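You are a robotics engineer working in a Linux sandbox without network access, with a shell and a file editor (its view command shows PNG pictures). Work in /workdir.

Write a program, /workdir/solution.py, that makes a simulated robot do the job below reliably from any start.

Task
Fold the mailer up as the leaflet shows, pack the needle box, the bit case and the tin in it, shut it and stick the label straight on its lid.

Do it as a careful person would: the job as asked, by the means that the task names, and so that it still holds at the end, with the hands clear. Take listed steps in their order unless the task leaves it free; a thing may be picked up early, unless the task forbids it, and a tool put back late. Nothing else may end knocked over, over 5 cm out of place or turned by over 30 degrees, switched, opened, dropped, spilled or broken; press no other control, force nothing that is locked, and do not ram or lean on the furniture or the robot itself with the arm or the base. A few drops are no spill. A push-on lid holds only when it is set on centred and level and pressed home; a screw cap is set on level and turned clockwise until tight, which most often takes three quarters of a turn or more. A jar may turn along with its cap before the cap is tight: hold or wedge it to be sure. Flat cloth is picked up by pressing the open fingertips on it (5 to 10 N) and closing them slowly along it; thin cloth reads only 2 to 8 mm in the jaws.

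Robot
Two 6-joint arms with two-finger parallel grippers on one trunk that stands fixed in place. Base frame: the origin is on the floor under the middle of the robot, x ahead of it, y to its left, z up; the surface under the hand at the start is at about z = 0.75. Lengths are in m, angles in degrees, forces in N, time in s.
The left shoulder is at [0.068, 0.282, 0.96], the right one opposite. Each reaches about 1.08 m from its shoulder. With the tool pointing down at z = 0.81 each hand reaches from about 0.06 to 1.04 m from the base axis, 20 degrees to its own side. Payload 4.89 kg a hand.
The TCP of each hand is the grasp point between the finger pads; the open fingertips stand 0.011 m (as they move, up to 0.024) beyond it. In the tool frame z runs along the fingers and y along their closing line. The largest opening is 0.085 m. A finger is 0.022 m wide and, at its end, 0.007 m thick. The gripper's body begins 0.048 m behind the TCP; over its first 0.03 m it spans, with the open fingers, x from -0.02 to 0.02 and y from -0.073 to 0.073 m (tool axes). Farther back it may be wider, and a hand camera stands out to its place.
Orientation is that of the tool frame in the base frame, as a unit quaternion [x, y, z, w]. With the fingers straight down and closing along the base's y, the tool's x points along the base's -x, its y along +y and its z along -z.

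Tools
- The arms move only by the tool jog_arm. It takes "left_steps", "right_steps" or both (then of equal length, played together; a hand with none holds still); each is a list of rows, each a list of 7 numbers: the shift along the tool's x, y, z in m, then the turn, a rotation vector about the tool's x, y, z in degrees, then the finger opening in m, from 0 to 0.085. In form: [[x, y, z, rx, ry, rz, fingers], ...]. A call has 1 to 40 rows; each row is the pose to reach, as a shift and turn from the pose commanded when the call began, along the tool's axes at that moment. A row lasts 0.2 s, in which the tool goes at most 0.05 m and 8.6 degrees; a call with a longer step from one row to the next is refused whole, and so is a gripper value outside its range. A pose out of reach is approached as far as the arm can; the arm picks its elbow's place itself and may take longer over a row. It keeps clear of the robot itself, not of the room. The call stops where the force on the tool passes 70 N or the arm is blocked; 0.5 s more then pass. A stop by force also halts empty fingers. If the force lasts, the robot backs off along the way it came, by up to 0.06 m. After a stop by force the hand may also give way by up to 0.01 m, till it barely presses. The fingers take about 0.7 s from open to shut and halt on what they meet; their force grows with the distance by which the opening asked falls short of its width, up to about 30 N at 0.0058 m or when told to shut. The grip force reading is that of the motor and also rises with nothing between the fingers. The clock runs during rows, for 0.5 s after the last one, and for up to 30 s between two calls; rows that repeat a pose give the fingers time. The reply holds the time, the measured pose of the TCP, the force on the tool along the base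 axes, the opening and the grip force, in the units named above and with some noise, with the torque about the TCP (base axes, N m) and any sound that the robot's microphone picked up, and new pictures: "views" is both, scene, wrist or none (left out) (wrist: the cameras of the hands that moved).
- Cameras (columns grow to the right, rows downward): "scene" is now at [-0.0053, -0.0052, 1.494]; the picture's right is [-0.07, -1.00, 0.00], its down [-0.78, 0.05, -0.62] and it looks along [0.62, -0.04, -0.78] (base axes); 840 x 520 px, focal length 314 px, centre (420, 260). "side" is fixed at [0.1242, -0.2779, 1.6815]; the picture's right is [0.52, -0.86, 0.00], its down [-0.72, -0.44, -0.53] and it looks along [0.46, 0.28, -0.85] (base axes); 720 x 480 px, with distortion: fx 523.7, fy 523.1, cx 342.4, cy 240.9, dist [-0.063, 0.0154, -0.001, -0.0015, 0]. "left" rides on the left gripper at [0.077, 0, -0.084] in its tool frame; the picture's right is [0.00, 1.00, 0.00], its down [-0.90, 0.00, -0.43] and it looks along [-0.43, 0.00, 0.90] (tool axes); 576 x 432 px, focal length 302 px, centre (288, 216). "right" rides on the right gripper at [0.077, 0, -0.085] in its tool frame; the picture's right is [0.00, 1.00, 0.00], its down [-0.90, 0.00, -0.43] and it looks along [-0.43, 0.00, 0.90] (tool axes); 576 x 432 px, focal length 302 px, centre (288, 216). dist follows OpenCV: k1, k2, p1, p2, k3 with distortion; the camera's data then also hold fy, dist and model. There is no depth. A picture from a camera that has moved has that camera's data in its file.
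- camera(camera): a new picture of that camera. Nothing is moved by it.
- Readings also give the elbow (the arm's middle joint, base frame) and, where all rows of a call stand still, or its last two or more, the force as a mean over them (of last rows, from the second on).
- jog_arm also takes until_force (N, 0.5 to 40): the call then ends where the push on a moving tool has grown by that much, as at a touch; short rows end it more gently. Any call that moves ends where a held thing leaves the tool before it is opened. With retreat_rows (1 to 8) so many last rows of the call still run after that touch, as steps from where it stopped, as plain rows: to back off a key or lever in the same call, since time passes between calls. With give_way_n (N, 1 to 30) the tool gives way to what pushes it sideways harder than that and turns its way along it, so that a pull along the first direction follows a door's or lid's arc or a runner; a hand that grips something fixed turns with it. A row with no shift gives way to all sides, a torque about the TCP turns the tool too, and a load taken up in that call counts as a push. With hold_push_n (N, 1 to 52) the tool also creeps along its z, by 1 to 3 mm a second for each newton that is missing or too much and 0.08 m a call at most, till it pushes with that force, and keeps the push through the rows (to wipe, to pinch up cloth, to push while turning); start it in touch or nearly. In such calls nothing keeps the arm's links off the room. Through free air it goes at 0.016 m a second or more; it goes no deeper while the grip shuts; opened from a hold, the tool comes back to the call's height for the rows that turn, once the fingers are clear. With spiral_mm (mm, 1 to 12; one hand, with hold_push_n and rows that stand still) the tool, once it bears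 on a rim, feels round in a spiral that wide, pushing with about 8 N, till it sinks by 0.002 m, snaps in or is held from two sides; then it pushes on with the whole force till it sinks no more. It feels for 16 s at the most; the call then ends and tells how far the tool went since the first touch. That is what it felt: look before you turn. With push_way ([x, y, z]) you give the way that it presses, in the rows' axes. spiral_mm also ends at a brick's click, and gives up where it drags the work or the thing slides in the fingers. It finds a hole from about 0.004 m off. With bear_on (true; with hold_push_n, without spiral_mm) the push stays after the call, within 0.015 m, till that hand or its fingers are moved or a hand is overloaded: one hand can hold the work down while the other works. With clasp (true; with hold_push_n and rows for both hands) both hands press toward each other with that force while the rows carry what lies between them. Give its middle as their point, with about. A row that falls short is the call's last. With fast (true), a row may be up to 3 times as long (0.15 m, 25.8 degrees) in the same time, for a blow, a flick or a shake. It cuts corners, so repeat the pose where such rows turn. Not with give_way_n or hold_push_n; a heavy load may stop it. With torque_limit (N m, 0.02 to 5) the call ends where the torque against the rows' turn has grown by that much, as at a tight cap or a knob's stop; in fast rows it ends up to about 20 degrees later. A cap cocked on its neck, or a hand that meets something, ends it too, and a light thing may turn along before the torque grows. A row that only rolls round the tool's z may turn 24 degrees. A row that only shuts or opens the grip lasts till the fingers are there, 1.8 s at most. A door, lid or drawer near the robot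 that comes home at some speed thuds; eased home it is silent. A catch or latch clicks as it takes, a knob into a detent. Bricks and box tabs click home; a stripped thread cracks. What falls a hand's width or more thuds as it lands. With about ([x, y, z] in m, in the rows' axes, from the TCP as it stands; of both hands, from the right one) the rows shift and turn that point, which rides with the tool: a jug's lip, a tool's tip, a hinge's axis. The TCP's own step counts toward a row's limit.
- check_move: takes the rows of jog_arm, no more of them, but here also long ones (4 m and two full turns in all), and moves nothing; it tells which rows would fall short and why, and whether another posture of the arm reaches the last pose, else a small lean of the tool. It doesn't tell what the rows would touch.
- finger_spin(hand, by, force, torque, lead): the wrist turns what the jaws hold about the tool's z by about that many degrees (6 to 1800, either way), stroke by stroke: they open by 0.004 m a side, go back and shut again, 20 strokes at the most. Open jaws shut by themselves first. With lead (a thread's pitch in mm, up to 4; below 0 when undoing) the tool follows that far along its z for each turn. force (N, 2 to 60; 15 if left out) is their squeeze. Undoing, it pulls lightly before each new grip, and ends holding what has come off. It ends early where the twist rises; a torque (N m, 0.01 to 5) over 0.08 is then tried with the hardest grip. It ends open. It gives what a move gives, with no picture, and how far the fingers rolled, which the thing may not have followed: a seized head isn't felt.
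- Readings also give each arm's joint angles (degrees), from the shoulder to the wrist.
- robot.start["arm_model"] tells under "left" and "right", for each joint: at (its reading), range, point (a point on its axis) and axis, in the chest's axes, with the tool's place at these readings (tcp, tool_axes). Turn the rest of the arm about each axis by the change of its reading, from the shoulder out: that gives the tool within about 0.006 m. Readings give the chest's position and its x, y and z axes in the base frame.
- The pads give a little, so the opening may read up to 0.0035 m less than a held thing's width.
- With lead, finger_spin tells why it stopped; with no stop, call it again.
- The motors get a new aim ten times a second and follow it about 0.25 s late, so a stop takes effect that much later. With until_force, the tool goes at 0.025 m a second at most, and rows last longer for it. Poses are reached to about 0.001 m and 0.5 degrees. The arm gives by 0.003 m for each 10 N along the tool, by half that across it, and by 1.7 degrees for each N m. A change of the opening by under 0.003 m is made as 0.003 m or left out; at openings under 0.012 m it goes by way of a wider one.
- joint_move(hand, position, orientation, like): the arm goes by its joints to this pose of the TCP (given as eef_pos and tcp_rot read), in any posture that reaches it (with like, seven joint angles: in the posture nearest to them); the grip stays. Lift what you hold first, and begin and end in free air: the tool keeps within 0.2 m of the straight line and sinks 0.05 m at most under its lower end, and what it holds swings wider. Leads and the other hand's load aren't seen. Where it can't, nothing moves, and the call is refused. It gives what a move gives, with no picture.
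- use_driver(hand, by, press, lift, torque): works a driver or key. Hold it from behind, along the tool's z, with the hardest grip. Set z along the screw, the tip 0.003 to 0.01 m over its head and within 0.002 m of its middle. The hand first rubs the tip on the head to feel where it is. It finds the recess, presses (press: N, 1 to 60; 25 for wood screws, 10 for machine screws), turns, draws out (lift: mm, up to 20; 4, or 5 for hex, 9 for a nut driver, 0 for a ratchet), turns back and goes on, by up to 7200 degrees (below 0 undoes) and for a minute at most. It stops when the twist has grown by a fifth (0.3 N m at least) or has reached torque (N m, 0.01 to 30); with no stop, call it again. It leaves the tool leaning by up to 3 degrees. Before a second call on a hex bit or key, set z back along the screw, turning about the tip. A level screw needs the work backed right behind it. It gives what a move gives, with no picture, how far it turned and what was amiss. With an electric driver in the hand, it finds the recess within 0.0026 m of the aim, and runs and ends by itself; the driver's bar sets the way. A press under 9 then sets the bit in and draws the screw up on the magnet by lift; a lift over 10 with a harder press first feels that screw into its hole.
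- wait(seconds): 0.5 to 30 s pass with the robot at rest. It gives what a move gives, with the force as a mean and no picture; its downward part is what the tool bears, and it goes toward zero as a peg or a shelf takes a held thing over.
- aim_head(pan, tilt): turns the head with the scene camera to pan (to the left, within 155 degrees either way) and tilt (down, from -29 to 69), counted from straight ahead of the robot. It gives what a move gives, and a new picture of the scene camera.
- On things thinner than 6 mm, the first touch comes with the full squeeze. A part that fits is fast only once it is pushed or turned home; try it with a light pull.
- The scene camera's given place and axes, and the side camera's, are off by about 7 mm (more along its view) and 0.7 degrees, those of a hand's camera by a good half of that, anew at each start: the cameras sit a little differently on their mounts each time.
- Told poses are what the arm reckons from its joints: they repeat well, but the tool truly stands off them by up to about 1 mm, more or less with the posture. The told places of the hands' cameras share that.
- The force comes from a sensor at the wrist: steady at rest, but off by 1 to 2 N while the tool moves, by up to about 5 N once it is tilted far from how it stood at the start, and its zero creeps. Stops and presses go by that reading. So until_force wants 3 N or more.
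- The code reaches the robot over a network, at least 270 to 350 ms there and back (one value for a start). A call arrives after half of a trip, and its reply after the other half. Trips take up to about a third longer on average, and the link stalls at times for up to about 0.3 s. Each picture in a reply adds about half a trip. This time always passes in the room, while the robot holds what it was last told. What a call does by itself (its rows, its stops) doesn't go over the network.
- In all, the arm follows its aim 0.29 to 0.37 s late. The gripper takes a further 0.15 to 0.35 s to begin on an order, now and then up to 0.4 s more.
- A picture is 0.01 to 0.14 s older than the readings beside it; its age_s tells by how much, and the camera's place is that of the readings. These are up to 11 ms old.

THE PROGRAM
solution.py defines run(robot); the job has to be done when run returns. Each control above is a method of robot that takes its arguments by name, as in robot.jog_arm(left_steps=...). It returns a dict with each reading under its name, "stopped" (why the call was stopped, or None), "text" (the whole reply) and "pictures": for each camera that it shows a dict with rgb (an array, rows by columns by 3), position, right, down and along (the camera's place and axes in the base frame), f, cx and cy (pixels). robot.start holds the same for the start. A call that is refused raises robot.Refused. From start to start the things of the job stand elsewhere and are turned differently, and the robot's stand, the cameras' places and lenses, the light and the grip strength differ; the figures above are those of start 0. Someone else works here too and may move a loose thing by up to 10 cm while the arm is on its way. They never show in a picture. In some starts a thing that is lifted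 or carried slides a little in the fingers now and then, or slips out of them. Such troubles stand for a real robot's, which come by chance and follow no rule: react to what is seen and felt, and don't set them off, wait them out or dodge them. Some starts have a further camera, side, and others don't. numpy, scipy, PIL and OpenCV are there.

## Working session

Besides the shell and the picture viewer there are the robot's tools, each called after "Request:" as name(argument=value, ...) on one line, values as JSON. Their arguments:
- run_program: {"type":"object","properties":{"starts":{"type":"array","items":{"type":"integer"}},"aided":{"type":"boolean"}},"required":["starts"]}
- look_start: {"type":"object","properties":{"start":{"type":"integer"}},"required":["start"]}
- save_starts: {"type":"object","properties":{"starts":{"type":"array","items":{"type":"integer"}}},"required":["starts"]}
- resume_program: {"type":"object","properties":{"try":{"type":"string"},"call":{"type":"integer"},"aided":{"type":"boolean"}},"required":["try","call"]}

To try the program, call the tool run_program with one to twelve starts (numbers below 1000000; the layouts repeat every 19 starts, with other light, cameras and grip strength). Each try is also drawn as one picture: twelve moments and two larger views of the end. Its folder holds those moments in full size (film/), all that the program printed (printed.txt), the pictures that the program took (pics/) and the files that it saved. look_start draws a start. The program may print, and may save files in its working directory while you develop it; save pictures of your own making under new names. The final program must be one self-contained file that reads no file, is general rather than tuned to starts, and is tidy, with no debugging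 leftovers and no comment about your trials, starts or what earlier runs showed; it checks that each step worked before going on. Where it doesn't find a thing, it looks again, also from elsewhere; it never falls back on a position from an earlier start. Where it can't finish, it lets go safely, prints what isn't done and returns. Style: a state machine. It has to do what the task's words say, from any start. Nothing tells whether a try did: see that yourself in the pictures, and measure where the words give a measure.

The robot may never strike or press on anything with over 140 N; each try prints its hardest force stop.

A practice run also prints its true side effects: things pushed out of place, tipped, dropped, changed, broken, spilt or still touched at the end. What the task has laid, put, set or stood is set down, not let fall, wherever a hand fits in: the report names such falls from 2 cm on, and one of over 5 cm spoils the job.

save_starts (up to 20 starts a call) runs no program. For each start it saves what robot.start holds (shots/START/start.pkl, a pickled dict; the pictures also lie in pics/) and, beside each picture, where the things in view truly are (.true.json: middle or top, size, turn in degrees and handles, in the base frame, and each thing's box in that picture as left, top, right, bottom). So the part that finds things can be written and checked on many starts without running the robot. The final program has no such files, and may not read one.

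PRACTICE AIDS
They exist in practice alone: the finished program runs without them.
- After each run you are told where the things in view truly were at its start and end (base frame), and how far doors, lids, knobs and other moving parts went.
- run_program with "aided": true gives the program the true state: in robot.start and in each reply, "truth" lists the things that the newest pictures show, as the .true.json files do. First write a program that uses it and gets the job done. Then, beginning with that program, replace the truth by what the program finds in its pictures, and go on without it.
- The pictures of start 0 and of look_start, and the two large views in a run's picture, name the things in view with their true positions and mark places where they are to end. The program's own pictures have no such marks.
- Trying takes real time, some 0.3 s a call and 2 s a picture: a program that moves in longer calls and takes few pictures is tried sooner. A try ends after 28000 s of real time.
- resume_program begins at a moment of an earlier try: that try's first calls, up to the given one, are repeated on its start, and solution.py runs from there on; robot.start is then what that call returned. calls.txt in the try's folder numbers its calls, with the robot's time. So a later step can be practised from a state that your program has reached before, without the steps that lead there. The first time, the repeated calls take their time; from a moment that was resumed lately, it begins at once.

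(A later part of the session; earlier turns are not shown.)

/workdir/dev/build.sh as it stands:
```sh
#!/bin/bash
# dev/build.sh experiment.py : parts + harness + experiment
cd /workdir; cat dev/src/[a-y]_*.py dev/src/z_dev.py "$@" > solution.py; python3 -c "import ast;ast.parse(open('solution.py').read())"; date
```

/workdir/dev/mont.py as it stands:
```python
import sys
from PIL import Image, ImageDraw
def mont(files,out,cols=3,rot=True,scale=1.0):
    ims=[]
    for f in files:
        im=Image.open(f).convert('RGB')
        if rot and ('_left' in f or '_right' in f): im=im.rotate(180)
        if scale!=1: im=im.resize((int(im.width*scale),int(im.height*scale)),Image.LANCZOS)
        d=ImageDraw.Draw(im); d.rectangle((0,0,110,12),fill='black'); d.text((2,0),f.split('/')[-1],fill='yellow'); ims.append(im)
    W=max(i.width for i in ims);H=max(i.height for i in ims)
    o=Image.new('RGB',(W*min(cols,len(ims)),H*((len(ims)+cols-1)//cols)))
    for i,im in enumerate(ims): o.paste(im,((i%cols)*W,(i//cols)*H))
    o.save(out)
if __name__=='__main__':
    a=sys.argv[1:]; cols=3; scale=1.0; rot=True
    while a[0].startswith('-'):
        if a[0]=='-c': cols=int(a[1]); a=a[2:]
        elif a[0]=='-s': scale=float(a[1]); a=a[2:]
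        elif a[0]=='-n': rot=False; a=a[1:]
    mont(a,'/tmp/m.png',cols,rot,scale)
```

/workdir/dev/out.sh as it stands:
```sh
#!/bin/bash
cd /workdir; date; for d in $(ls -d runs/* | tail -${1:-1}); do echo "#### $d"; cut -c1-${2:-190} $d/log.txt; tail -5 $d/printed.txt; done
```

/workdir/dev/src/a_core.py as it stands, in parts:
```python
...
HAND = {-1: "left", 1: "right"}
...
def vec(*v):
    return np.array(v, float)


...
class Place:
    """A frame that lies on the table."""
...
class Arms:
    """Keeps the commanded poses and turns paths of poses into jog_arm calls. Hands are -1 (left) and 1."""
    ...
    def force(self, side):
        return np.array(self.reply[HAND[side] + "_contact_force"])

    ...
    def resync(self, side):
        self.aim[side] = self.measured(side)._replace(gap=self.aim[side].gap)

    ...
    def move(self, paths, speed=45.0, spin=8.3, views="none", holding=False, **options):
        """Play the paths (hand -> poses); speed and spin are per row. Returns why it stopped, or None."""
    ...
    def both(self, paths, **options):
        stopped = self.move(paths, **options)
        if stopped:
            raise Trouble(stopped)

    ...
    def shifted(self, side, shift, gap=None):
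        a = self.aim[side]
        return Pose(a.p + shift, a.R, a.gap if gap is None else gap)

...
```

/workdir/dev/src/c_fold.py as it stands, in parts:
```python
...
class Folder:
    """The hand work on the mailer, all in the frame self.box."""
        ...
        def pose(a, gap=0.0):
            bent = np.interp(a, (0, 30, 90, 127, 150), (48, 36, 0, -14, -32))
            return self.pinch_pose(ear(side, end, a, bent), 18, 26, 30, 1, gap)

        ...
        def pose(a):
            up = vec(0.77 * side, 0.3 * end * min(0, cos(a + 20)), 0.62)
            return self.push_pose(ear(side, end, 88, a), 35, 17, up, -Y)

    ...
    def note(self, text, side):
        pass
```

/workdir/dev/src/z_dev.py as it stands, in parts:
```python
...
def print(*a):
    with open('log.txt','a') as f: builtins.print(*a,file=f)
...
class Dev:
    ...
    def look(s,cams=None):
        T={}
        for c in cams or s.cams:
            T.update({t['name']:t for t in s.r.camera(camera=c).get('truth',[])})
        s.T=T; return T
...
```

Request:
run_program(starts=[3,5,9,13,4], aided=true)

```text
start 3: the program ran to its end; ended at 107 s after 63 calls; force stops 0; side effects: none; picture: runs/027_start3/film.png
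truly, at the start (base frame, m): mailer middle [0.621, 0.134, 0.752], turned -99.0 degrees; needle box middle [0.652, 0.552, 0.759], turned 135.0 degrees; mailer inside top [0.625, 0.133, 0.753], turned -99.0 degrees; bit case middle [0.777, 0.343, 0.758], turned 103.0 degrees; tin middle [0.84, 0.45, 0.758], turned 55.0 degrees; label middle [0.716, -0.269, 0.826], turned -68.0 degrees; mailer right wall top middle [0.594, -0.034, 0.752], turned to -0.0 degrees (shut 90.0, open 0.0); mailer right outer wall middle [0.6, 0.003, 0.752], turned to 0.0 degrees (shut 90.0, open 0.0); mailer right inner wall middle [0.588, -0.07, 0.752], turned to -0.0 degrees (shut 90.0, open 0.0); mailer right front ear middle [0.516, 0.031, 0.752], turned to 0.0 degrees (shut 90.0, open 0.0); mailer right back ear middle [0.687, 0.003, 0.752], turned to -0.0 degrees (shut 90.0, open 0.0); mailer front wall middle [0.534, 0.148, 0.752], turned to -0.0 degrees (shut 90.0, open 0.0); mailer left front ear middle [0.554, 0.265, 0.752], turned to 0.0 degrees (shut 90.0, open 0.0); mailer left inner wall middle [0.654, 0.338, 0.752], turned to -0.0 degrees (shut 90.0, open 0.0); mailer back wall middle [0.708, 0.12, 0.752], turned to 0.0 degrees (shut 90.0, open 0.0); mailer left wall top middle [0.648, 0.302, 0.752], turned to -0.0 degrees (shut 90.0, open 0.0)
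truly, at the end (base frame, m): mailer middle [0.608, 0.137, 0.752], turned -94.0 degrees; needle box middle [0.542, 0.601, 0.759], turned -180.0 degrees; mailer inside top [0.612, 0.137, 0.753], turned -94.0 degrees; bit case middle [0.731, 0.6, 0.758], turned -180.0 degrees; tin middle [0.636, 0.6, 0.758], turned 55.0 degrees; label middle [0.716, -0.269, 0.826], turned -68.0 degrees; mailer right inner wall middle [0.592, -0.069, 0.752], turned to 0.0 degrees (shut 90.0, open 0.0); mailer left inner wall middle [0.623, 0.343, 0.752], turned to -0.0 degrees (shut 90.0, open 0.0); mailer left wall top middle [0.62, 0.307, 0.752], turned to 0.5 degrees (shut 90.0, open 0.0); mailer right wall top middle [0.595, -0.032, 0.752], turned to 0.0 degrees (shut 90.0, open 0.0); mailer left outer wall middle [0.618, 0.269, 0.752], turned to -0.0 degrees (shut 90.0, open 0.0); mailer right outer wall middle [0.598, 0.005, 0.752], turned to 0.0 degrees (shut 90.0, open 0.0); mailer left front ear middle [0.53, 0.262, 0.752], turned to 0.1 degrees (shut 90.0, open 0.0); mailer right front ear middle [0.513, 0.025, 0.752], turned to 0.0 degrees (shut 90.0, open 0.0); mailer right back ear middle [0.685, 0.012, 0.752], turned to 0.0 degrees (shut 90.0, open 0.0); mailer left back ear middle [0.703, 0.249, 0.752], turned to 0.0 degrees (shut 90.0, open 0.0)
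truly, parts that move: mailer right wall top turns from 90 (shut) to 0 (open) degrees: -0 at the start, -0 to -0 on the way, 0 at the end; mailer right outer wall turns from 90 (shut) to 0 (open) degrees: 0 at the start, 0 to 0 on the way, 0 at the end; mailer right inner wall turns from 90 (shut) to 0 (open) degrees: -0 at the start, -0 to -0 on the way, 0 at the end; mailer right front ear turns from 90 (shut) to 0 (open) degrees: 0 at the start, 0 to 0 on the way, 0 at the end; mailer right back ear turns from 90 (shut) to 0 (open) degrees: -0 at the start, -0 to -0 on the way, 0 at the end; mailer front wall turns from 90 (shut) to 0 (open) degrees: -0 at the start, -0 to 0.1 on the way, 0.1 at the end; mailer left front ear turns from 90 (shut) to 0 (open) degrees: 0 at the start, 0 to 0.1 on the way, 0.1 at the end; mailer left inner wall turns from 90 (shut) to 0 (open) degrees: -0 at the start, -0 to -0 on the way, -0 at the end

start 5: the program ran to its end; ended at 105 s after 62 calls; force stops 0; side effects: none; picture: runs/027_start5/film.png
truly, at the start (base frame, m): mailer middle [0.612, 0.031, 0.752], turned -99.0 degrees; needle box middle [0.771, 0.245, 0.759], turned -131.0 degrees; mailer inside top [0.616, 0.03, 0.753], turned -99.0 degrees; bit case middle [0.559, 0.278, 0.758], turned -16.0 degrees; tin middle [0.497, 0.196, 0.758], turned 141.0 degrees; label middle [0.511, -0.314, 0.826], turned -120.0 degrees; mailer right inner wall middle [0.58, -0.173, 0.752], turned to -0.0 degrees (shut 90.0, open 0.0); mailer right wall top middle [0.586, -0.137, 0.752], turned to -0.0 degrees (shut 90.0, open 0.0); label feeder middle [0.564, -0.344, 0.787], turned -120.0 degrees; mailer right outer wall middle [0.592, -0.1, 0.752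], turned to 0.0 degrees (shut 90.0, open 0.0); mailer right back ear middle [0.679, -0.1, 0.752], turned to -0.0 degrees (shut 90.0, open 0.0); mailer right front ear middle [0.508, -0.073, 0.752], turned to 0.0 degrees (shut 90.0, open 0.0); mailer right lid wing middle [0.767, -0.107, 0.751], turned to 0.0 degrees (shut 90.0, open 0.0); mailer left inner wall middle [0.643, 0.235, 0.752], turned to -0.0 degrees (shut 90.0, open 0.0); mailer back wall middle [0.699, 0.017, 0.752], turned to 0.0 degrees (shut 90.0, open 0.0); mailer front wall middle [0.525, 0.044, 0.752], turned to -0.0 degrees (shut 90.0, open 0.0)
truly, at the end (base frame, m): mailer middle [0.595, 0.077, 0.751], turned -96.0 degrees; needle box middle [0.626, 0.6, 0.759], turned -180.0 degrees; mailer inside top [0.599, 0.077, 0.753], turned -96.0 degrees; bit case middle [0.532, 0.6, 0.758], turned 0.0 degrees; tin middle [0.721, 0.601, 0.758], turned 144.0 degrees; label middle [0.511, -0.314, 0.826], turned -120.0 degrees; mailer right wall top middle [0.579, -0.092, 0.752], turned to 0.0 degrees (shut 90.0, open 0.0); mailer right inner wall middle [0.575, -0.128, 0.752], turned to 0.0 degrees (shut 90.0, open 0.0); mailer right outer wall middle [0.582, -0.055, 0.752], turned to 0.0 degrees (shut 90.0, open 0.0); mailer left inner wall middle [0.616, 0.283, 0.752], turned to 0.0 degrees (shut 90.0, open 0.0); mailer right front ear middle [0.497, -0.033, 0.752], turned to 0.0 degrees (shut 90.0, open 0.0); mailer right back ear middle [0.67, -0.05, 0.752], turned to 0.0 degrees (shut 90.0, open 0.0); mailer left wall top middle [0.612, 0.246, 0.752], turned to 0.7 degrees (shut 90.0, open 0.0); mailer left outer wall middle [0.608, 0.209, 0.751], turned to -0.0 degrees (shut 90.0, open 0.0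); mailer left front ear middle [0.521, 0.204, 0.752], turned to 0.1 degrees (shut 90.0, open 0.0); mailer right lid wing middle [0.758, -0.052, 0.752], turned to 0.0 degrees (shut 90.0, open 0.0)
truly, parts that move: mailer right inner wall turns from 90 (shut) to 0 (open) degrees: -0 at the start, -0 to -0 on the way, 0 at the end; mailer right wall top turns from 90 (shut) to 0 (open) degrees: -0 at the start, -0 to -0 on the way, 0 at the end; mailer right outer wall turns from 90 (shut) to 0 (open) degrees: 0 at the start, 0 to 0 on the way, 0 at the end; mailer right back ear turns from 90 (shut) to 0 (open) degrees: -0 at the start, -0 to -0 on the way, 0 at the end; mailer right front ear turns from 90 (shut) to 0 (open) degrees: 0 at the start, 0 to 0 on the way, 0 at the end; mailer right lid wing turns from 90 (shut) to 0 (open) degrees: 0 at the start, 0 to 0 on the way, 0 at the end; mailer left inner wall turns from 90 (shut) to 0 (open) degrees: -0 at the start, -0 to -0 on the way, 0 at the end; mailer back wall turns from 90 (shut) to 0 (open) degrees: 0 at the start, 0 to 0 on the way, -0 at the end

start 9: the program ran to its end; ended at 98 s after 62 calls; force stops 0; side effects: none; picture: runs/027_start9/film.png
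truly, at the start (base frame, m): mailer middle [0.548, 0.004, 0.752], turned -56.0 degrees; needle box middle [0.679, 0.324, 0.759], turned 52.0 degrees; mailer inside top [0.552, 0.006, 0.753], turned -56.0 degrees; bit case middle [0.548, 0.419, 0.758], turned -170.0 degrees; tin middle [0.516, 0.309, 0.758], turned -60.0 degrees; label middle [0.559, -0.369, 0.826], turned -59.0 degrees; mailer right inner wall middle [0.663, -0.168, 0.752], turned to -0.0 degrees (shut 90.0, open 0.0); label feeder middle [0.612, -0.338, 0.787], turned -59.0 degrees; mailer right wall top middle [0.643, -0.137, 0.752], turned to -0.0 degrees (shut 90.0, open 0.0); mailer right outer wall middle [0.622, -0.106, 0.752], turned to 0.0 degrees (shut 90.0, open 0.0); mailer right front ear middle [0.543, -0.143, 0.752], turned to 0.0 degrees (shut 90.0, open 0.0); mailer right back ear middle [0.686, -0.047, 0.752], turned to -0.0 degrees (shut 90.0, open 0.0); mailer right lid wing middle [0.756, 0.008, 0.751], turned to 0.0 degrees (shut 90.0, open 0.0); mailer front wall middle [0.475, -0.045, 0.752], turned to -0.0 degrees (shut 90.0, open 0.0); mailer back wall middle [0.622, 0.053, 0.752], turned to 0.0 degrees (shut 90.0, open 0.0); mailer left lid wing middle [0.631, 0.194, 0.751], turned to 0.0 degrees (shut 90.0, open 0.0)
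truly, at the end (base frame, m): mailer middle [0.532, 0.056, 0.751], turned -72.0 degrees; needle box middle [0.564, 0.6, 0.759], turned 0.0 degrees; mailer inside top [0.535, 0.058, 0.753], turned -72.0 degrees; bit case middle [0.495, 0.415, 0.758], turned -168.0 degrees; tin middle [0.658, 0.6, 0.758], turned -60.0 degrees; label middle [0.559, -0.369, 0.826], turned -59.0 degrees; mailer right front ear middle [0.487, -0.084, 0.752], turned to 0.0 degrees (shut 90.0, open 0.0); mailer right outer wall middle [0.573, -0.069, 0.752], turned to 0.0 degrees (shut 90.0, open 0.0); mailer right wall top middle [0.585, -0.105, 0.752], turned to 0.0 degrees (shut 90.0, open 0.0); mailer right inner wall middle [0.597, -0.14, 0.752], turned to 0.0 degrees (shut 90.0, open 0.0); mailer left inner wall middle [0.467, 0.252, 0.752], turned to 0.0 degrees (shut 90.0, open 0.0); mailer front wall middle [0.448, 0.029, 0.752], turned to 0.1 degrees (shut 90.0, open 0.0); mailer left wall top middle [0.478, 0.217, 0.752], turned to 0.7 degrees (shut 90.0, open 0.0); mailer right back ear middle [0.651, -0.029, 0.752], turned to 0.1 degrees (shut 90.0, open 0.0); mailer left back ear middle [0.576, 0.196, 0.752], turned to 0.1 degrees (shut 90.0, open 0.0); mailer left outer wall middle [0.49, 0.182, 0.751], turned to -0.0 degrees (shut 90.0, open 0.0)
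truly, parts that move: mailer right inner wall turns from 90 (shut) to 0 (open) degrees: -0 at the start, -0 to -0 on the way, 0 at the end; mailer right wall top turns from 90 (shut) to 0 (open) degrees: -0 at the start, -0 to -0 on the way, 0 at the end; mailer right outer wall turns from 90 (shut) to 0 (open) degrees: 0 at the start, 0 to 0 on the way, 0 at the end; mailer right front ear turns from 90 (shut) to 0 (open) degrees: 0 at the start, 0 to 0 on the way, 0 at the end; mailer right back ear turns from 90 (shut) to 0 (open) degrees: -0 at the start, -0 to 0.1 on the way, 0.1 at the end; mailer right lid wing turns from 90 (shut) to 0 (open) degrees: 0 at the start, 0 to 0 on the way, 0 at the end; mailer front wall turns from 90 (shut) to 0 (open) degrees: -0 at the start, -0 to 0.1 on the way, 0.1 at the end; mailer back wall turns from 90 (shut) to 0 (open) degrees: 0 at the start, 0 to 0 on the way, -0 at the end

start 13: the program ran to its end; ended at 78 s after 45 calls; force stops 0; side effects: none; picture: runs/027_start13/film.png
truly, at the start (base frame, m): mailer middle [0.49, -0.159, 0.752], turned -126.0 degrees; needle box middle [0.393, 0.087, 0.759], turned 7.0 degrees; mailer inside top [0.493, -0.162, 0.753], turned -126.0 degrees; bit case middle [0.557, 0.31, 0.758], turned -174.0 degrees; tin middle [0.641, 0.129, 0.758], turned 26.0 degrees; label middle [0.438, -0.462, 0.826], turned -98.0 degrees; mailer left inner wall middle [0.612, 0.007, 0.752], turned to -0.0 degrees (shut 90.0, open 0.0); mailer left front ear middle [0.491, -0.012, 0.752], turned to 0.0 degrees (shut 90.0, open 0.0); mailer left wall top middle [0.591, -0.022, 0.752], turned to -0.0 degrees (shut 90.0, open 0.0); label feeder middle [0.498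, -0.47, 0.787], turned -98.0 degrees; mailer left outer wall middle [0.568, -0.052, 0.752], turned to 0.0 degrees (shut 90.0, open 0.0); mailer right lid wing middle [0.564, -0.353, 0.751], turned to 0.0 degrees (shut 90.0, open 0.0); mailer right back ear middle [0.489, -0.306, 0.752], turned to -0.0 degrees (shut 90.0, open 0.0); mailer tuck flap middle [0.697, -0.312, 0.751], turned to 0.0 degrees (shut 90.0, open 0.0); mailer lid middle [0.631, -0.263, 0.751], turned to 0.0 degrees (shut 90.0, open 0.0); mailer left back ear middle [0.63, -0.115, 0.752], turned to -0.0 degrees (shut 90.0, open 0.0)
truly, at the end (base frame, m): mailer middle [0.49, -0.159, 0.752], turned -126.0 degrees; needle box middle [0.415, 0.138, 0.759], turned 7.0 degrees; mailer inside top [0.493, -0.162, 0.753], turned -126.0 degrees; bit case middle [0.42, 0.6, 0.758], turned 180.0 degrees; tin middle [0.515, 0.6, 0.758], turned 27.0 degrees; label middle [0.438, -0.462, 0.826], turned -98.0 degrees; mailer left front ear middle [0.491, -0.012, 0.752], turned to 0.0 degrees (shut 90.0, open 0.0); label feeder middle [0.498, -0.47, 0.787], turned -98.0 degrees; mailer left inner wall middle [0.612, 0.007, 0.752], turned to -0.0 degrees (shut 90.0, open 0.0); mailer left wall top middle [0.591, -0.022, 0.752], turned to -0.0 degrees (shut 90.0, open 0.0); mailer left outer wall middle [0.568, -0.052, 0.752], turned to 0.0 degrees (shut 90.0, open 0.0); mailer front wall middle [0.419, -0.107, 0.752], turned to -0.0 degrees (shut 90.0, open 0.0); mailer right lid wing middle [0.564, -0.353, 0.751], turned to 0.0 degrees (shut 90.0, open 0.0); mailer left back ear middle [0.63, -0.115, 0.752], turned to -0.0 degrees (shut 90.0, open 0.0); mailer right back ear middle [0.489, -0.306, 0.752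], turned to -0.0 degrees (shut 90.0, open 0.0); mailer right inner wall middle [0.368, -0.326, 0.752], turned to -0.0 degrees (shut 90.0, open 0.0)
truly, parts that move: mailer left inner wall turns from 90 (shut) to 0 (open) degrees: -0 at the start, -0 to -0 on the way, -0 at the end; mailer left front ear turns from 90 (shut) to 0 (open) degrees: 0 at the start, 0 to 0 on the way, 0 at the end; mailer left wall top turns from 90 (shut) to 0 (open) degrees: -0 at the start, -0 to -0 on the way, -0 at the end; mailer left outer wall turns from 90 (shut) to 0 (open) degrees: 0 at the start, 0 to 0 on the way, 0 at the end; mailer right lid wing turns from 90 (shut) to 0 (open) degrees: 0 at the start, 0 to 0 on the way, 0 at the end; mailer right back ear turns from 90 (shut) to 0 (open) degrees: -0 at the start, -0 to -0 on the way, -0 at the end; mailer tuck flap turns from 90 (shut) to 0 (open) degrees: 0 at the start, 0 to 0 on the way, 0 at the end; mailer lid turns from 90 (shut) to 0 (open) degrees: 0 at the start, 0 to 0 on the way, 0 at the end

start 4: the program ran to its end; ended at 98 s after 62 calls; force stops 0; side effects: none; picture: runs/027_start4/film.png
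truly, at the start (base frame, m): mailer middle [0.556, -0.055, 0.752], turned -92.0 degrees; needle box middle [0.53, 0.261, 0.759], turned 130.0 degrees; mailer inside top [0.56, -0.055, 0.753], turned -92.0 degrees; bit case middle [0.663, 0.202, 0.758], turned 38.0 degrees; tin middle [0.766, 0.273, 0.758], turned 42.0 degrees; label middle [0.564, -0.394, 0.826], turned -69.0 degrees; mailer left inner wall middle [0.564, 0.151, 0.752], turned to -0.0 degrees (shut 90.0, open 0.0); mailer left wall top middle [0.562, 0.115, 0.752], turned to -0.0 degrees (shut 90.0, open 0.0); mailer left outer wall middle [0.561, 0.077, 0.752], turned to 0.0 degrees (shut 90.0, open 0.0); label feeder middle [0.621, -0.372, 0.787], turned -69.0 degrees; mailer left back ear middle [0.647, 0.06, 0.752], turned to -0.0 degrees (shut 90.0, open 0.0); mailer right back ear middle [0.638, -0.177, 0.752], turned to -0.0 degrees (shut 90.0, open 0.0); mailer right wall top middle [0.549, -0.225, 0.752], turned to -0.0 degrees (shut 90.0, open 0.0); mailer right inner wall middle [0.548, -0.261, 0.752], turned to -0.0 degrees (shut 90.0, open 0.0); mailer right outer wall middle [0.551, -0.187, 0.752], turned to 0.0 degrees (shut 90.0, open 0.0); mailer left front ear middle [0.474, 0.067, 0.752], turned to 0.0 degrees (shut 90.0, open 0.0)
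truly, at the end (base frame, m): mailer middle [0.531, 0.102, 0.751], turned -91.0 degrees; needle box middle [0.571, 0.601, 0.759], turned 180.0 degrees; mailer inside top [0.535, 0.102, 0.753], turned -91.0 degrees; bit case middle [0.666, 0.601, 0.758], turned 0.0 degrees; tin middle [0.475, 0.601, 0.758], turned 41.0 degrees; label middle [0.564, -0.394, 0.826], turned -69.0 degrees; mailer right inner wall middle [0.528, -0.104, 0.752], turned to 0.0 degrees (shut 90.0, open 0.0); mailer right wall top middle [0.529, -0.068, 0.752], turned to 0.0 degrees (shut 90.0, open 0.0); mailer left inner wall middle [0.535, 0.309, 0.752], turned to 0.0 degrees (shut 90.0, open 0.0); mailer right outer wall middle [0.529, -0.03, 0.752], turned to 0.0 degrees (shut 90.0, open 0.0); mailer left wall top middle [0.534, 0.272, 0.752], turned to 0.2 degrees (shut 90.0, open 0.0); mailer right front ear middle [0.443, -0.015, 0.752], turned to 0.1 degrees (shut 90.0, open 0.0); mailer left outer wall middle [0.534, 0.235, 0.751], turned to -0.0 degrees (shut 90.0, open 0.0); mailer right back ear middle [0.616, -0.018, 0.752], turned to 0.1 degrees (shut 90.0, open 0.0); mailer left front ear middle [0.447, 0.223, 0.752], turned to 0.1 degrees (shut 90.0, open 0.0); mailer left back ear middle [0.62, 0.22, 0.752], turned to 0.2 degrees (shut 90.0, open 0.0)
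truly, parts that move: mailer left inner wall turns from 90 (shut) to 0 (open) degrees: -0 at the start, -0 to -0 on the way, 0 at the end; mailer left wall top turns from 90 (shut) to 0 (open) degrees: -0 at the start, -0 to 0.2 on the way, 0.2 at the end; mailer left outer wall turns from 90 (shut) to 0 (open) degrees: 0 at the start, 0 to 0 on the way, -0 at the end; mailer left back ear turns from 90 (shut) to 0 (open) degrees: -0 at the start, -0 to 0.2 on the way, 0.2 at the end; mailer right back ear turns from 90 (shut) to 0 (open) degrees: -0 at the start, -0 to 0.1 on the way, 0.1 at the end; mailer right wall top turns from 90 (shut) to 0 (open) degrees: -0 at the start, -0 to -0 on the way, 0 at the end; mailer right inner wall turns from 90 (shut) to 0 (open) degrees: -0 at the start, -0 to -0 on the way, 0 at the end; mailer right outer wall turns from 90 (shut) to 0 (open) degrees: 0 at the start, 0 to 0 on the way, 0 at the end
```

```bash
cd /workdir && dev/out.sh 5
```

```text
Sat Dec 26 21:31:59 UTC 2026
#### runs/027_start13
frame [ 490.  -159.1] -126.27 8
frame [ 490.1 -159.1] -126.35 10
frame [ 490.2 -159.1] -126.37 10
frame [ 490.2 -159.1] -126.33 11
bit case [557. 310. 758.] [0.557, 0.31, 0.758]
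bit case [0.557, 0.31, 0.758]
36.0
56.300000000000004
tin [641. 129. 758.] [0.641, 0.129, 0.758]
tin [0.641, 0.129, 0.758]
50.8
71.1
needle box [393.  87. 759.] [0.393, 0.087, 0.759]
needle box [0.393, 0.087, 0.759]
44.1
TROUBLE stopped in row 5 (left hand): the held thing left the tool; the commanded pose is now the measured one
#### runs/027_start3
frame [620.9 134. ] -99.18 5
frame [620.8 134. ] -99.28 11
frame [620.8 133.9] -99.28 11
frame [620.8 133.9] -99.31 11
needle box [652. 552. 759.] [0.652, 0.552, 0.759]
needle box [0.652, 0.552, 0.759]
44.1
63.5
tin [840. 450. 758.] [0.84, 0.45, 0.758]
tin [0.84, 0.45, 0.758]
50.2
71.4
bit case [777. 343. 758.] [0.777, 0.343, 0.758]
bit case [0.777, 0.343, 0.758]
36.1
55.9
frame [620.8 134. ] -99.28 11
[98] dragged r[81,0,1] F[-5,-1,9] g32 M[-8, 17]y-4t0
frame [607.6 137.1] -94.29 11
#### runs/027_start4
frame [555.5 -55. ] -92.0 2
frame [555.6 -55. ] -92.2 11
frame [555.7 -55.1] -92.17 10
frame [555.7 -55.1] -92.21 11
tin [766. 273. 758.] [0.766, 0.273, 0.758]
tin [0.766, 0.273, 0.758]
50.8
71.3
needle box [530. 261. 759.] [0.53, 0.261, 0.759]
needle box [0.53, 0.261, 0.759]
44.0
64.0
bit case [663. 202. 758.] [0.663, 0.202, 0.758]
bit case [0.663, 0.202, 0.758]
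36.0
56.0
frame [555.6 -54.9] -92.18 10
[90] dragged r[85,-1,5] F[0,0,3] g30 M[30, 6]y-1t0
frame [531.4 102.2] -90.93 11
#### runs/027_start5
frame [612.  31.] -99.0 1
frame [611.8  31. ] -98.81 11
frame [611.8  30.9] -98.83 11
frame [611.8  30.9] -98.85 11
bit case [559. 278. 758.] [0.559, 0.278, 0.758]
bit case [0.559, 0.278, 0.758]
36.0
56.099999999999994
needle box [771. 245. 759.] [0.771, 0.245, 0.759]
needle box [0.771, 0.245, 0.759]
44.1
63.9
tin [497. 196. 758.] [0.497, 0.196, 0.758]
tin [0.497, 0.196, 0.758]
50.4
70.8
frame [611.8  31. ] -98.8 10
[96] dragged r[85,-1,5] F[3,0,6] g30 M[53, 13]y-6t0
frame [595.3  77.1] -95.59 11
#### runs/027_start9
frame [548.   4.] -56.0 1
frame [548.3   4. ] -56.27 11
frame [548.4   4. ] -56.25 11
frame [548.4   4. ] -56.25 11
bit case [548. 419. 758.] [0.548, 0.419, 0.758]
bit case [0.495, 0.415, 0.758]
0.0
56.4
needle box [679. 324. 759.] [0.679, 0.324, 0.759]
needle box [0.679, 0.324, 0.759]
44.0
63.9
tin [516. 309. 758.] [0.516, 0.309, 0.758]
tin [0.516, 0.309, 0.758]
50.3
71.2
frame [548.4   3.9] -56.21 10
[89] dragged r[84,1,5] F[2,2,7] g30 M[74, 14]y18t0
frame [531.7  56.2] -71.66 11
```

```bash
cd /workdir
cat > dev/e10.py <<'E'
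def run(robot):
    A=Arms(robot); F=Folder(A); D=Dev(robot,A); F.note=lambda t,s:D.note(F.box,t,s)
    def poses(place,z,lean): return {s:place.pose(vec(85*s,0,z),vec(lean*s,0,1),-Y,30) for s in HAND}
    def fr():
        t=D.look(['scene'])['mailer']; return Place(t['centre'][0]*1000,t['centre'][1]*1000,t['yaw'])
    F.box=fr(); sg=1
    for name,z,lean,speed,opt in(('pos-1',-1,0,8,{}),('pos-6',-6,0,8,{}),('pos-6fast',-6,0,20,{}),('pos-3lean',-3,.12,8,{}),('hp20',4,0,8,dict(hold_push_n=20)),('hp9',4,0,8,dict(hold_push_n=9)),('pos+1',1,0,8,{})):
        B=F.box; A.both({s:[poses(B,h,lean)[s] for h in(25,10)] for s in HAND})
        A.both({s:[poses(B,z,lean)[s]]*6 for s in HAND},speed=4,**opt); f0=[A.force(s).round().tolist() for s in HAND]
        G=Place(B.origin[0],B.origin[1]+80*sg,B.yaw+8*sg); sg=-sg
        A.both({s:[poses(G,z,lean)[s]] for s in HAND},speed=speed,**opt); f1=[A.force(s).round().tolist() for s in HAND]
        for s in HAND: A.resync(s)
        A.move({s:[A.shifted(s,30*Z)] for s in HAND})
        for s in HAND: A.resync(s)
        F.box=N=fr(); print(name,f0,f1,(N.origin-B.origin).round(),N.yaw-B.yaw)
E
dev/build.sh dev/e10.py
```

```text
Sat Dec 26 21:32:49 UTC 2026
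```

Request:
run_program(starts=[17], aided=true)

```text
start 17: the program ran to its end; ended at 68 s after 39 calls; force stops 0; side effects: none; picture: runs/028_start17/film.png
truly, at the start (base frame, m): mailer middle [0.494, 0.116, 0.752], turned -78.0 degrees; needle box middle [0.751, 0.43, 0.759], turned -173.0 degrees; mailer inside top [0.498, 0.117, 0.753], turned -78.0 degrees; bit case middle [0.56, 0.533, 0.758], turned -155.0 degrees; tin middle [0.462, 0.463, 0.758], turned -170.0 degrees; label middle [0.594, -0.172, 0.826], turned -122.0 degrees; mailer right wall top middle [0.53, -0.05, 0.752], turned to -0.0 degrees (shut 90.0, open 0.0); mailer right outer wall middle [0.522, -0.014, 0.752], turned to 0.0 degrees (shut 90.0, open 0.0); mailer right inner wall middle [0.537, -0.086, 0.752], turned to -0.0 degrees (shut 90.0, open 0.0); mailer right back ear middle [0.604, 0.018, 0.752], turned to -0.0 degrees (shut 90.0, open 0.0); mailer right front ear middle [0.434, -0.018, 0.752], turned to 0.0 degrees (shut 90.0, open 0.0); label feeder middle [0.646, -0.204, 0.787], turned -122.0 degrees; mailer right lid wing middle [0.688, 0.043, 0.751], turned to 0.0 degrees (shut 90.0, open 0.0); mailer back wall middle [0.581, 0.134, 0.752], turned to 0.0 degrees (shut 90.0, open 0.0); mailer left inner wall middle [0.451, 0.318, 0.752], turned to -0.0 degrees (shut 90.0, open 0.0); mailer front wall middle [0.409, 0.098, 0.752], turned to -0.0 degrees (shut 90.0, open 0.0)
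truly, at the end (base frame, m): mailer middle [0.526, 0.091, 0.752], turned -78.0 degrees; needle box middle [0.751, 0.43, 0.759], turned -173.0 degrees; mailer inside top [0.53, 0.092, 0.753], turned -78.0 degrees; bit case middle [0.56, 0.533, 0.758], turned -155.0 degrees; tin middle [0.462, 0.463, 0.758], turned -170.0 degrees; label middle [0.594, -0.172, 0.826], turned -122.0 degrees; mailer left outer wall middle [0.498, 0.22, 0.751], turned to -0.0 degrees (shut 90.0, open 0.0); mailer left wall top middle [0.49, 0.257, 0.752], turned to 0.4 degrees (shut 90.0, open 0.0); mailer left inner wall middle [0.483, 0.293, 0.752], turned to -0.1 degrees (shut 90.0, open 0.0); mailer back wall middle [0.612, 0.109, 0.752], turned to 0.0 degrees (shut 90.0, open 0.0); mailer left front ear middle [0.417, 0.189, 0.752], turned to 0.1 degrees (shut 90.0, open 0.0); mailer left back ear middle [0.586, 0.225, 0.752], turned to 0.1 degrees (shut 90.0, open 0.0); mailer right outer wall middle [0.554, -0.039, 0.752], turned to 0.0 degrees (shut 90.0, open 0.0); mailer front wall middle [0.44, 0.072, 0.752], turned to 0.3 degrees (shut 90.0, open 0.0); mailer right back ear middle [0.636, -0.007, 0.752], turned to 0.1 degrees (shut 90.0, open 0.0); mailer right front ear middle [0.467, -0.044, 0.752], turned to 0.4 degrees (shut 90.0, open 0.0)
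truly, parts that move: mailer right wall top turns from 90 (shut) to 0 (open) degrees: -0 at the start, -0 to 0.1 on the way, 0.1 at the end; mailer right outer wall turns from 90 (shut) to 0 (open) degrees: 0 at the start, 0 to 0.2 on the way, 0 at the end; mailer right inner wall turns from 90 (shut) to 0 (open) degrees: -0 at the start, -0 to 0.1 on the way, 0 at the end; mailer right back ear turns from 90 (shut) to 0 (open) degrees: -0 at the start, -0 to 0.1 on the way, 0.1 at the end; mailer right front ear turns from 90 (shut) to 0 (open) degrees: 0 at the start, 0 to 0.4 on the way, 0.4 at the end; mailer right lid wing turns from 90 (shut) to 0 (open) degrees: 0 at the start, 0 to 0 on the way, 0 at the end; mailer back wall turns from 90 (shut) to 0 (open) degrees: 0 at the start, 0 to 0 on the way, 0 at the end; mailer left inner wall turns from 90 (shut) to 0 (open) degrees: -0 at the start, -0.1 to -0 on the way, -0.1 at the end
```

```bash
cd /workdir && dev/out.sh 1
```

```text
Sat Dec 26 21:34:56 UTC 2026
#### runs/028_start17
pos-1 [[-2.0, 0.0, 9.0], [-2.0, -1.0, 7.0]] [[-1.0, -3.0, 8.0], [-1.0, -6.0, 11.0]] [ 7. 38.  0.] 3.0
pos-6 [[-4.0, 1.0, 20.0], [-4.0, -3.0, 19.0]] [[-3.0, 8.0, 19.0], [2.0, 9.0, 15.0]] [  7. -71.   0.] -4.0
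pos-6fast [[-3.0, 1.0, 20.0], [-6.0, -3.0, 21.0]] [[-0.0, -8.0, 20.0], [-4.0, -10.0, 17.0]] [ 4. 50.  0.] 5.0
pos-3lean [[-4.0, 3.0, 17.0], [-1.0, -4.0, 15.0]] [[-3.0, 7.0, 17.0], [1.0, 5.0, 8.0]] [  2. -72.   0.] -6.0
hp20 [[-4.0, 2.0, 21.0], [-5.0, -4.0, 22.0]] [[-1.0, -8.0, 19.0], [-4.0, -11.0, 21.0]] [ 5. 48.  0.] 4.0
hp9 [[-2.0, 1.0, 9.0], [-1.0, -2.0, 9.0]] [[-0.0, -1.0, 9.0], [1.0, 11.0, 7.0]] [  1. -47.   0.] -4.0
pos+1 [[0.0, -0.0, 2.0], [-1.0, -0.0, 3.0]] [[-0.0, -2.0, 3.0], [-2.0, -4.0, 6.0]] [ 6. 29.  0.] 2.0
```

```bash
cd /workdir
ls runs/027_start9/pics/*.png | xargs -n1 basename | tr '\n' ' '; cd runs; python3 ../dev/mont.py -c 4 -s 0.68 $(ls 027_start9/pics/*_left.png | sed -n '3,5p;7,11p') $(ls 027_start5/pics/*_left.png | sed -n '6,7p;11p') $(ls 027_start5/pics/*_right.png | sed -n '6p')
```

```text
000_left.png 000_right.png 000_scene.png 000_side.png 002_scene.png 003_scene.png 004_left.png 005_right.png 007_scene.png 008_left.png 009_right.png 011_scene.png 012_left.png 013_right.png 015_scene.png 016_left.png 017_right.png 019_right.png 023_left.png 026_left.png 035_left.png 037_left.png 047_left.png 049_left.png 059_scene.png 060_left.png 061_right.png 065_scene.png 066_side.png 072_scene.png 073_left.png 074_right.png 
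```

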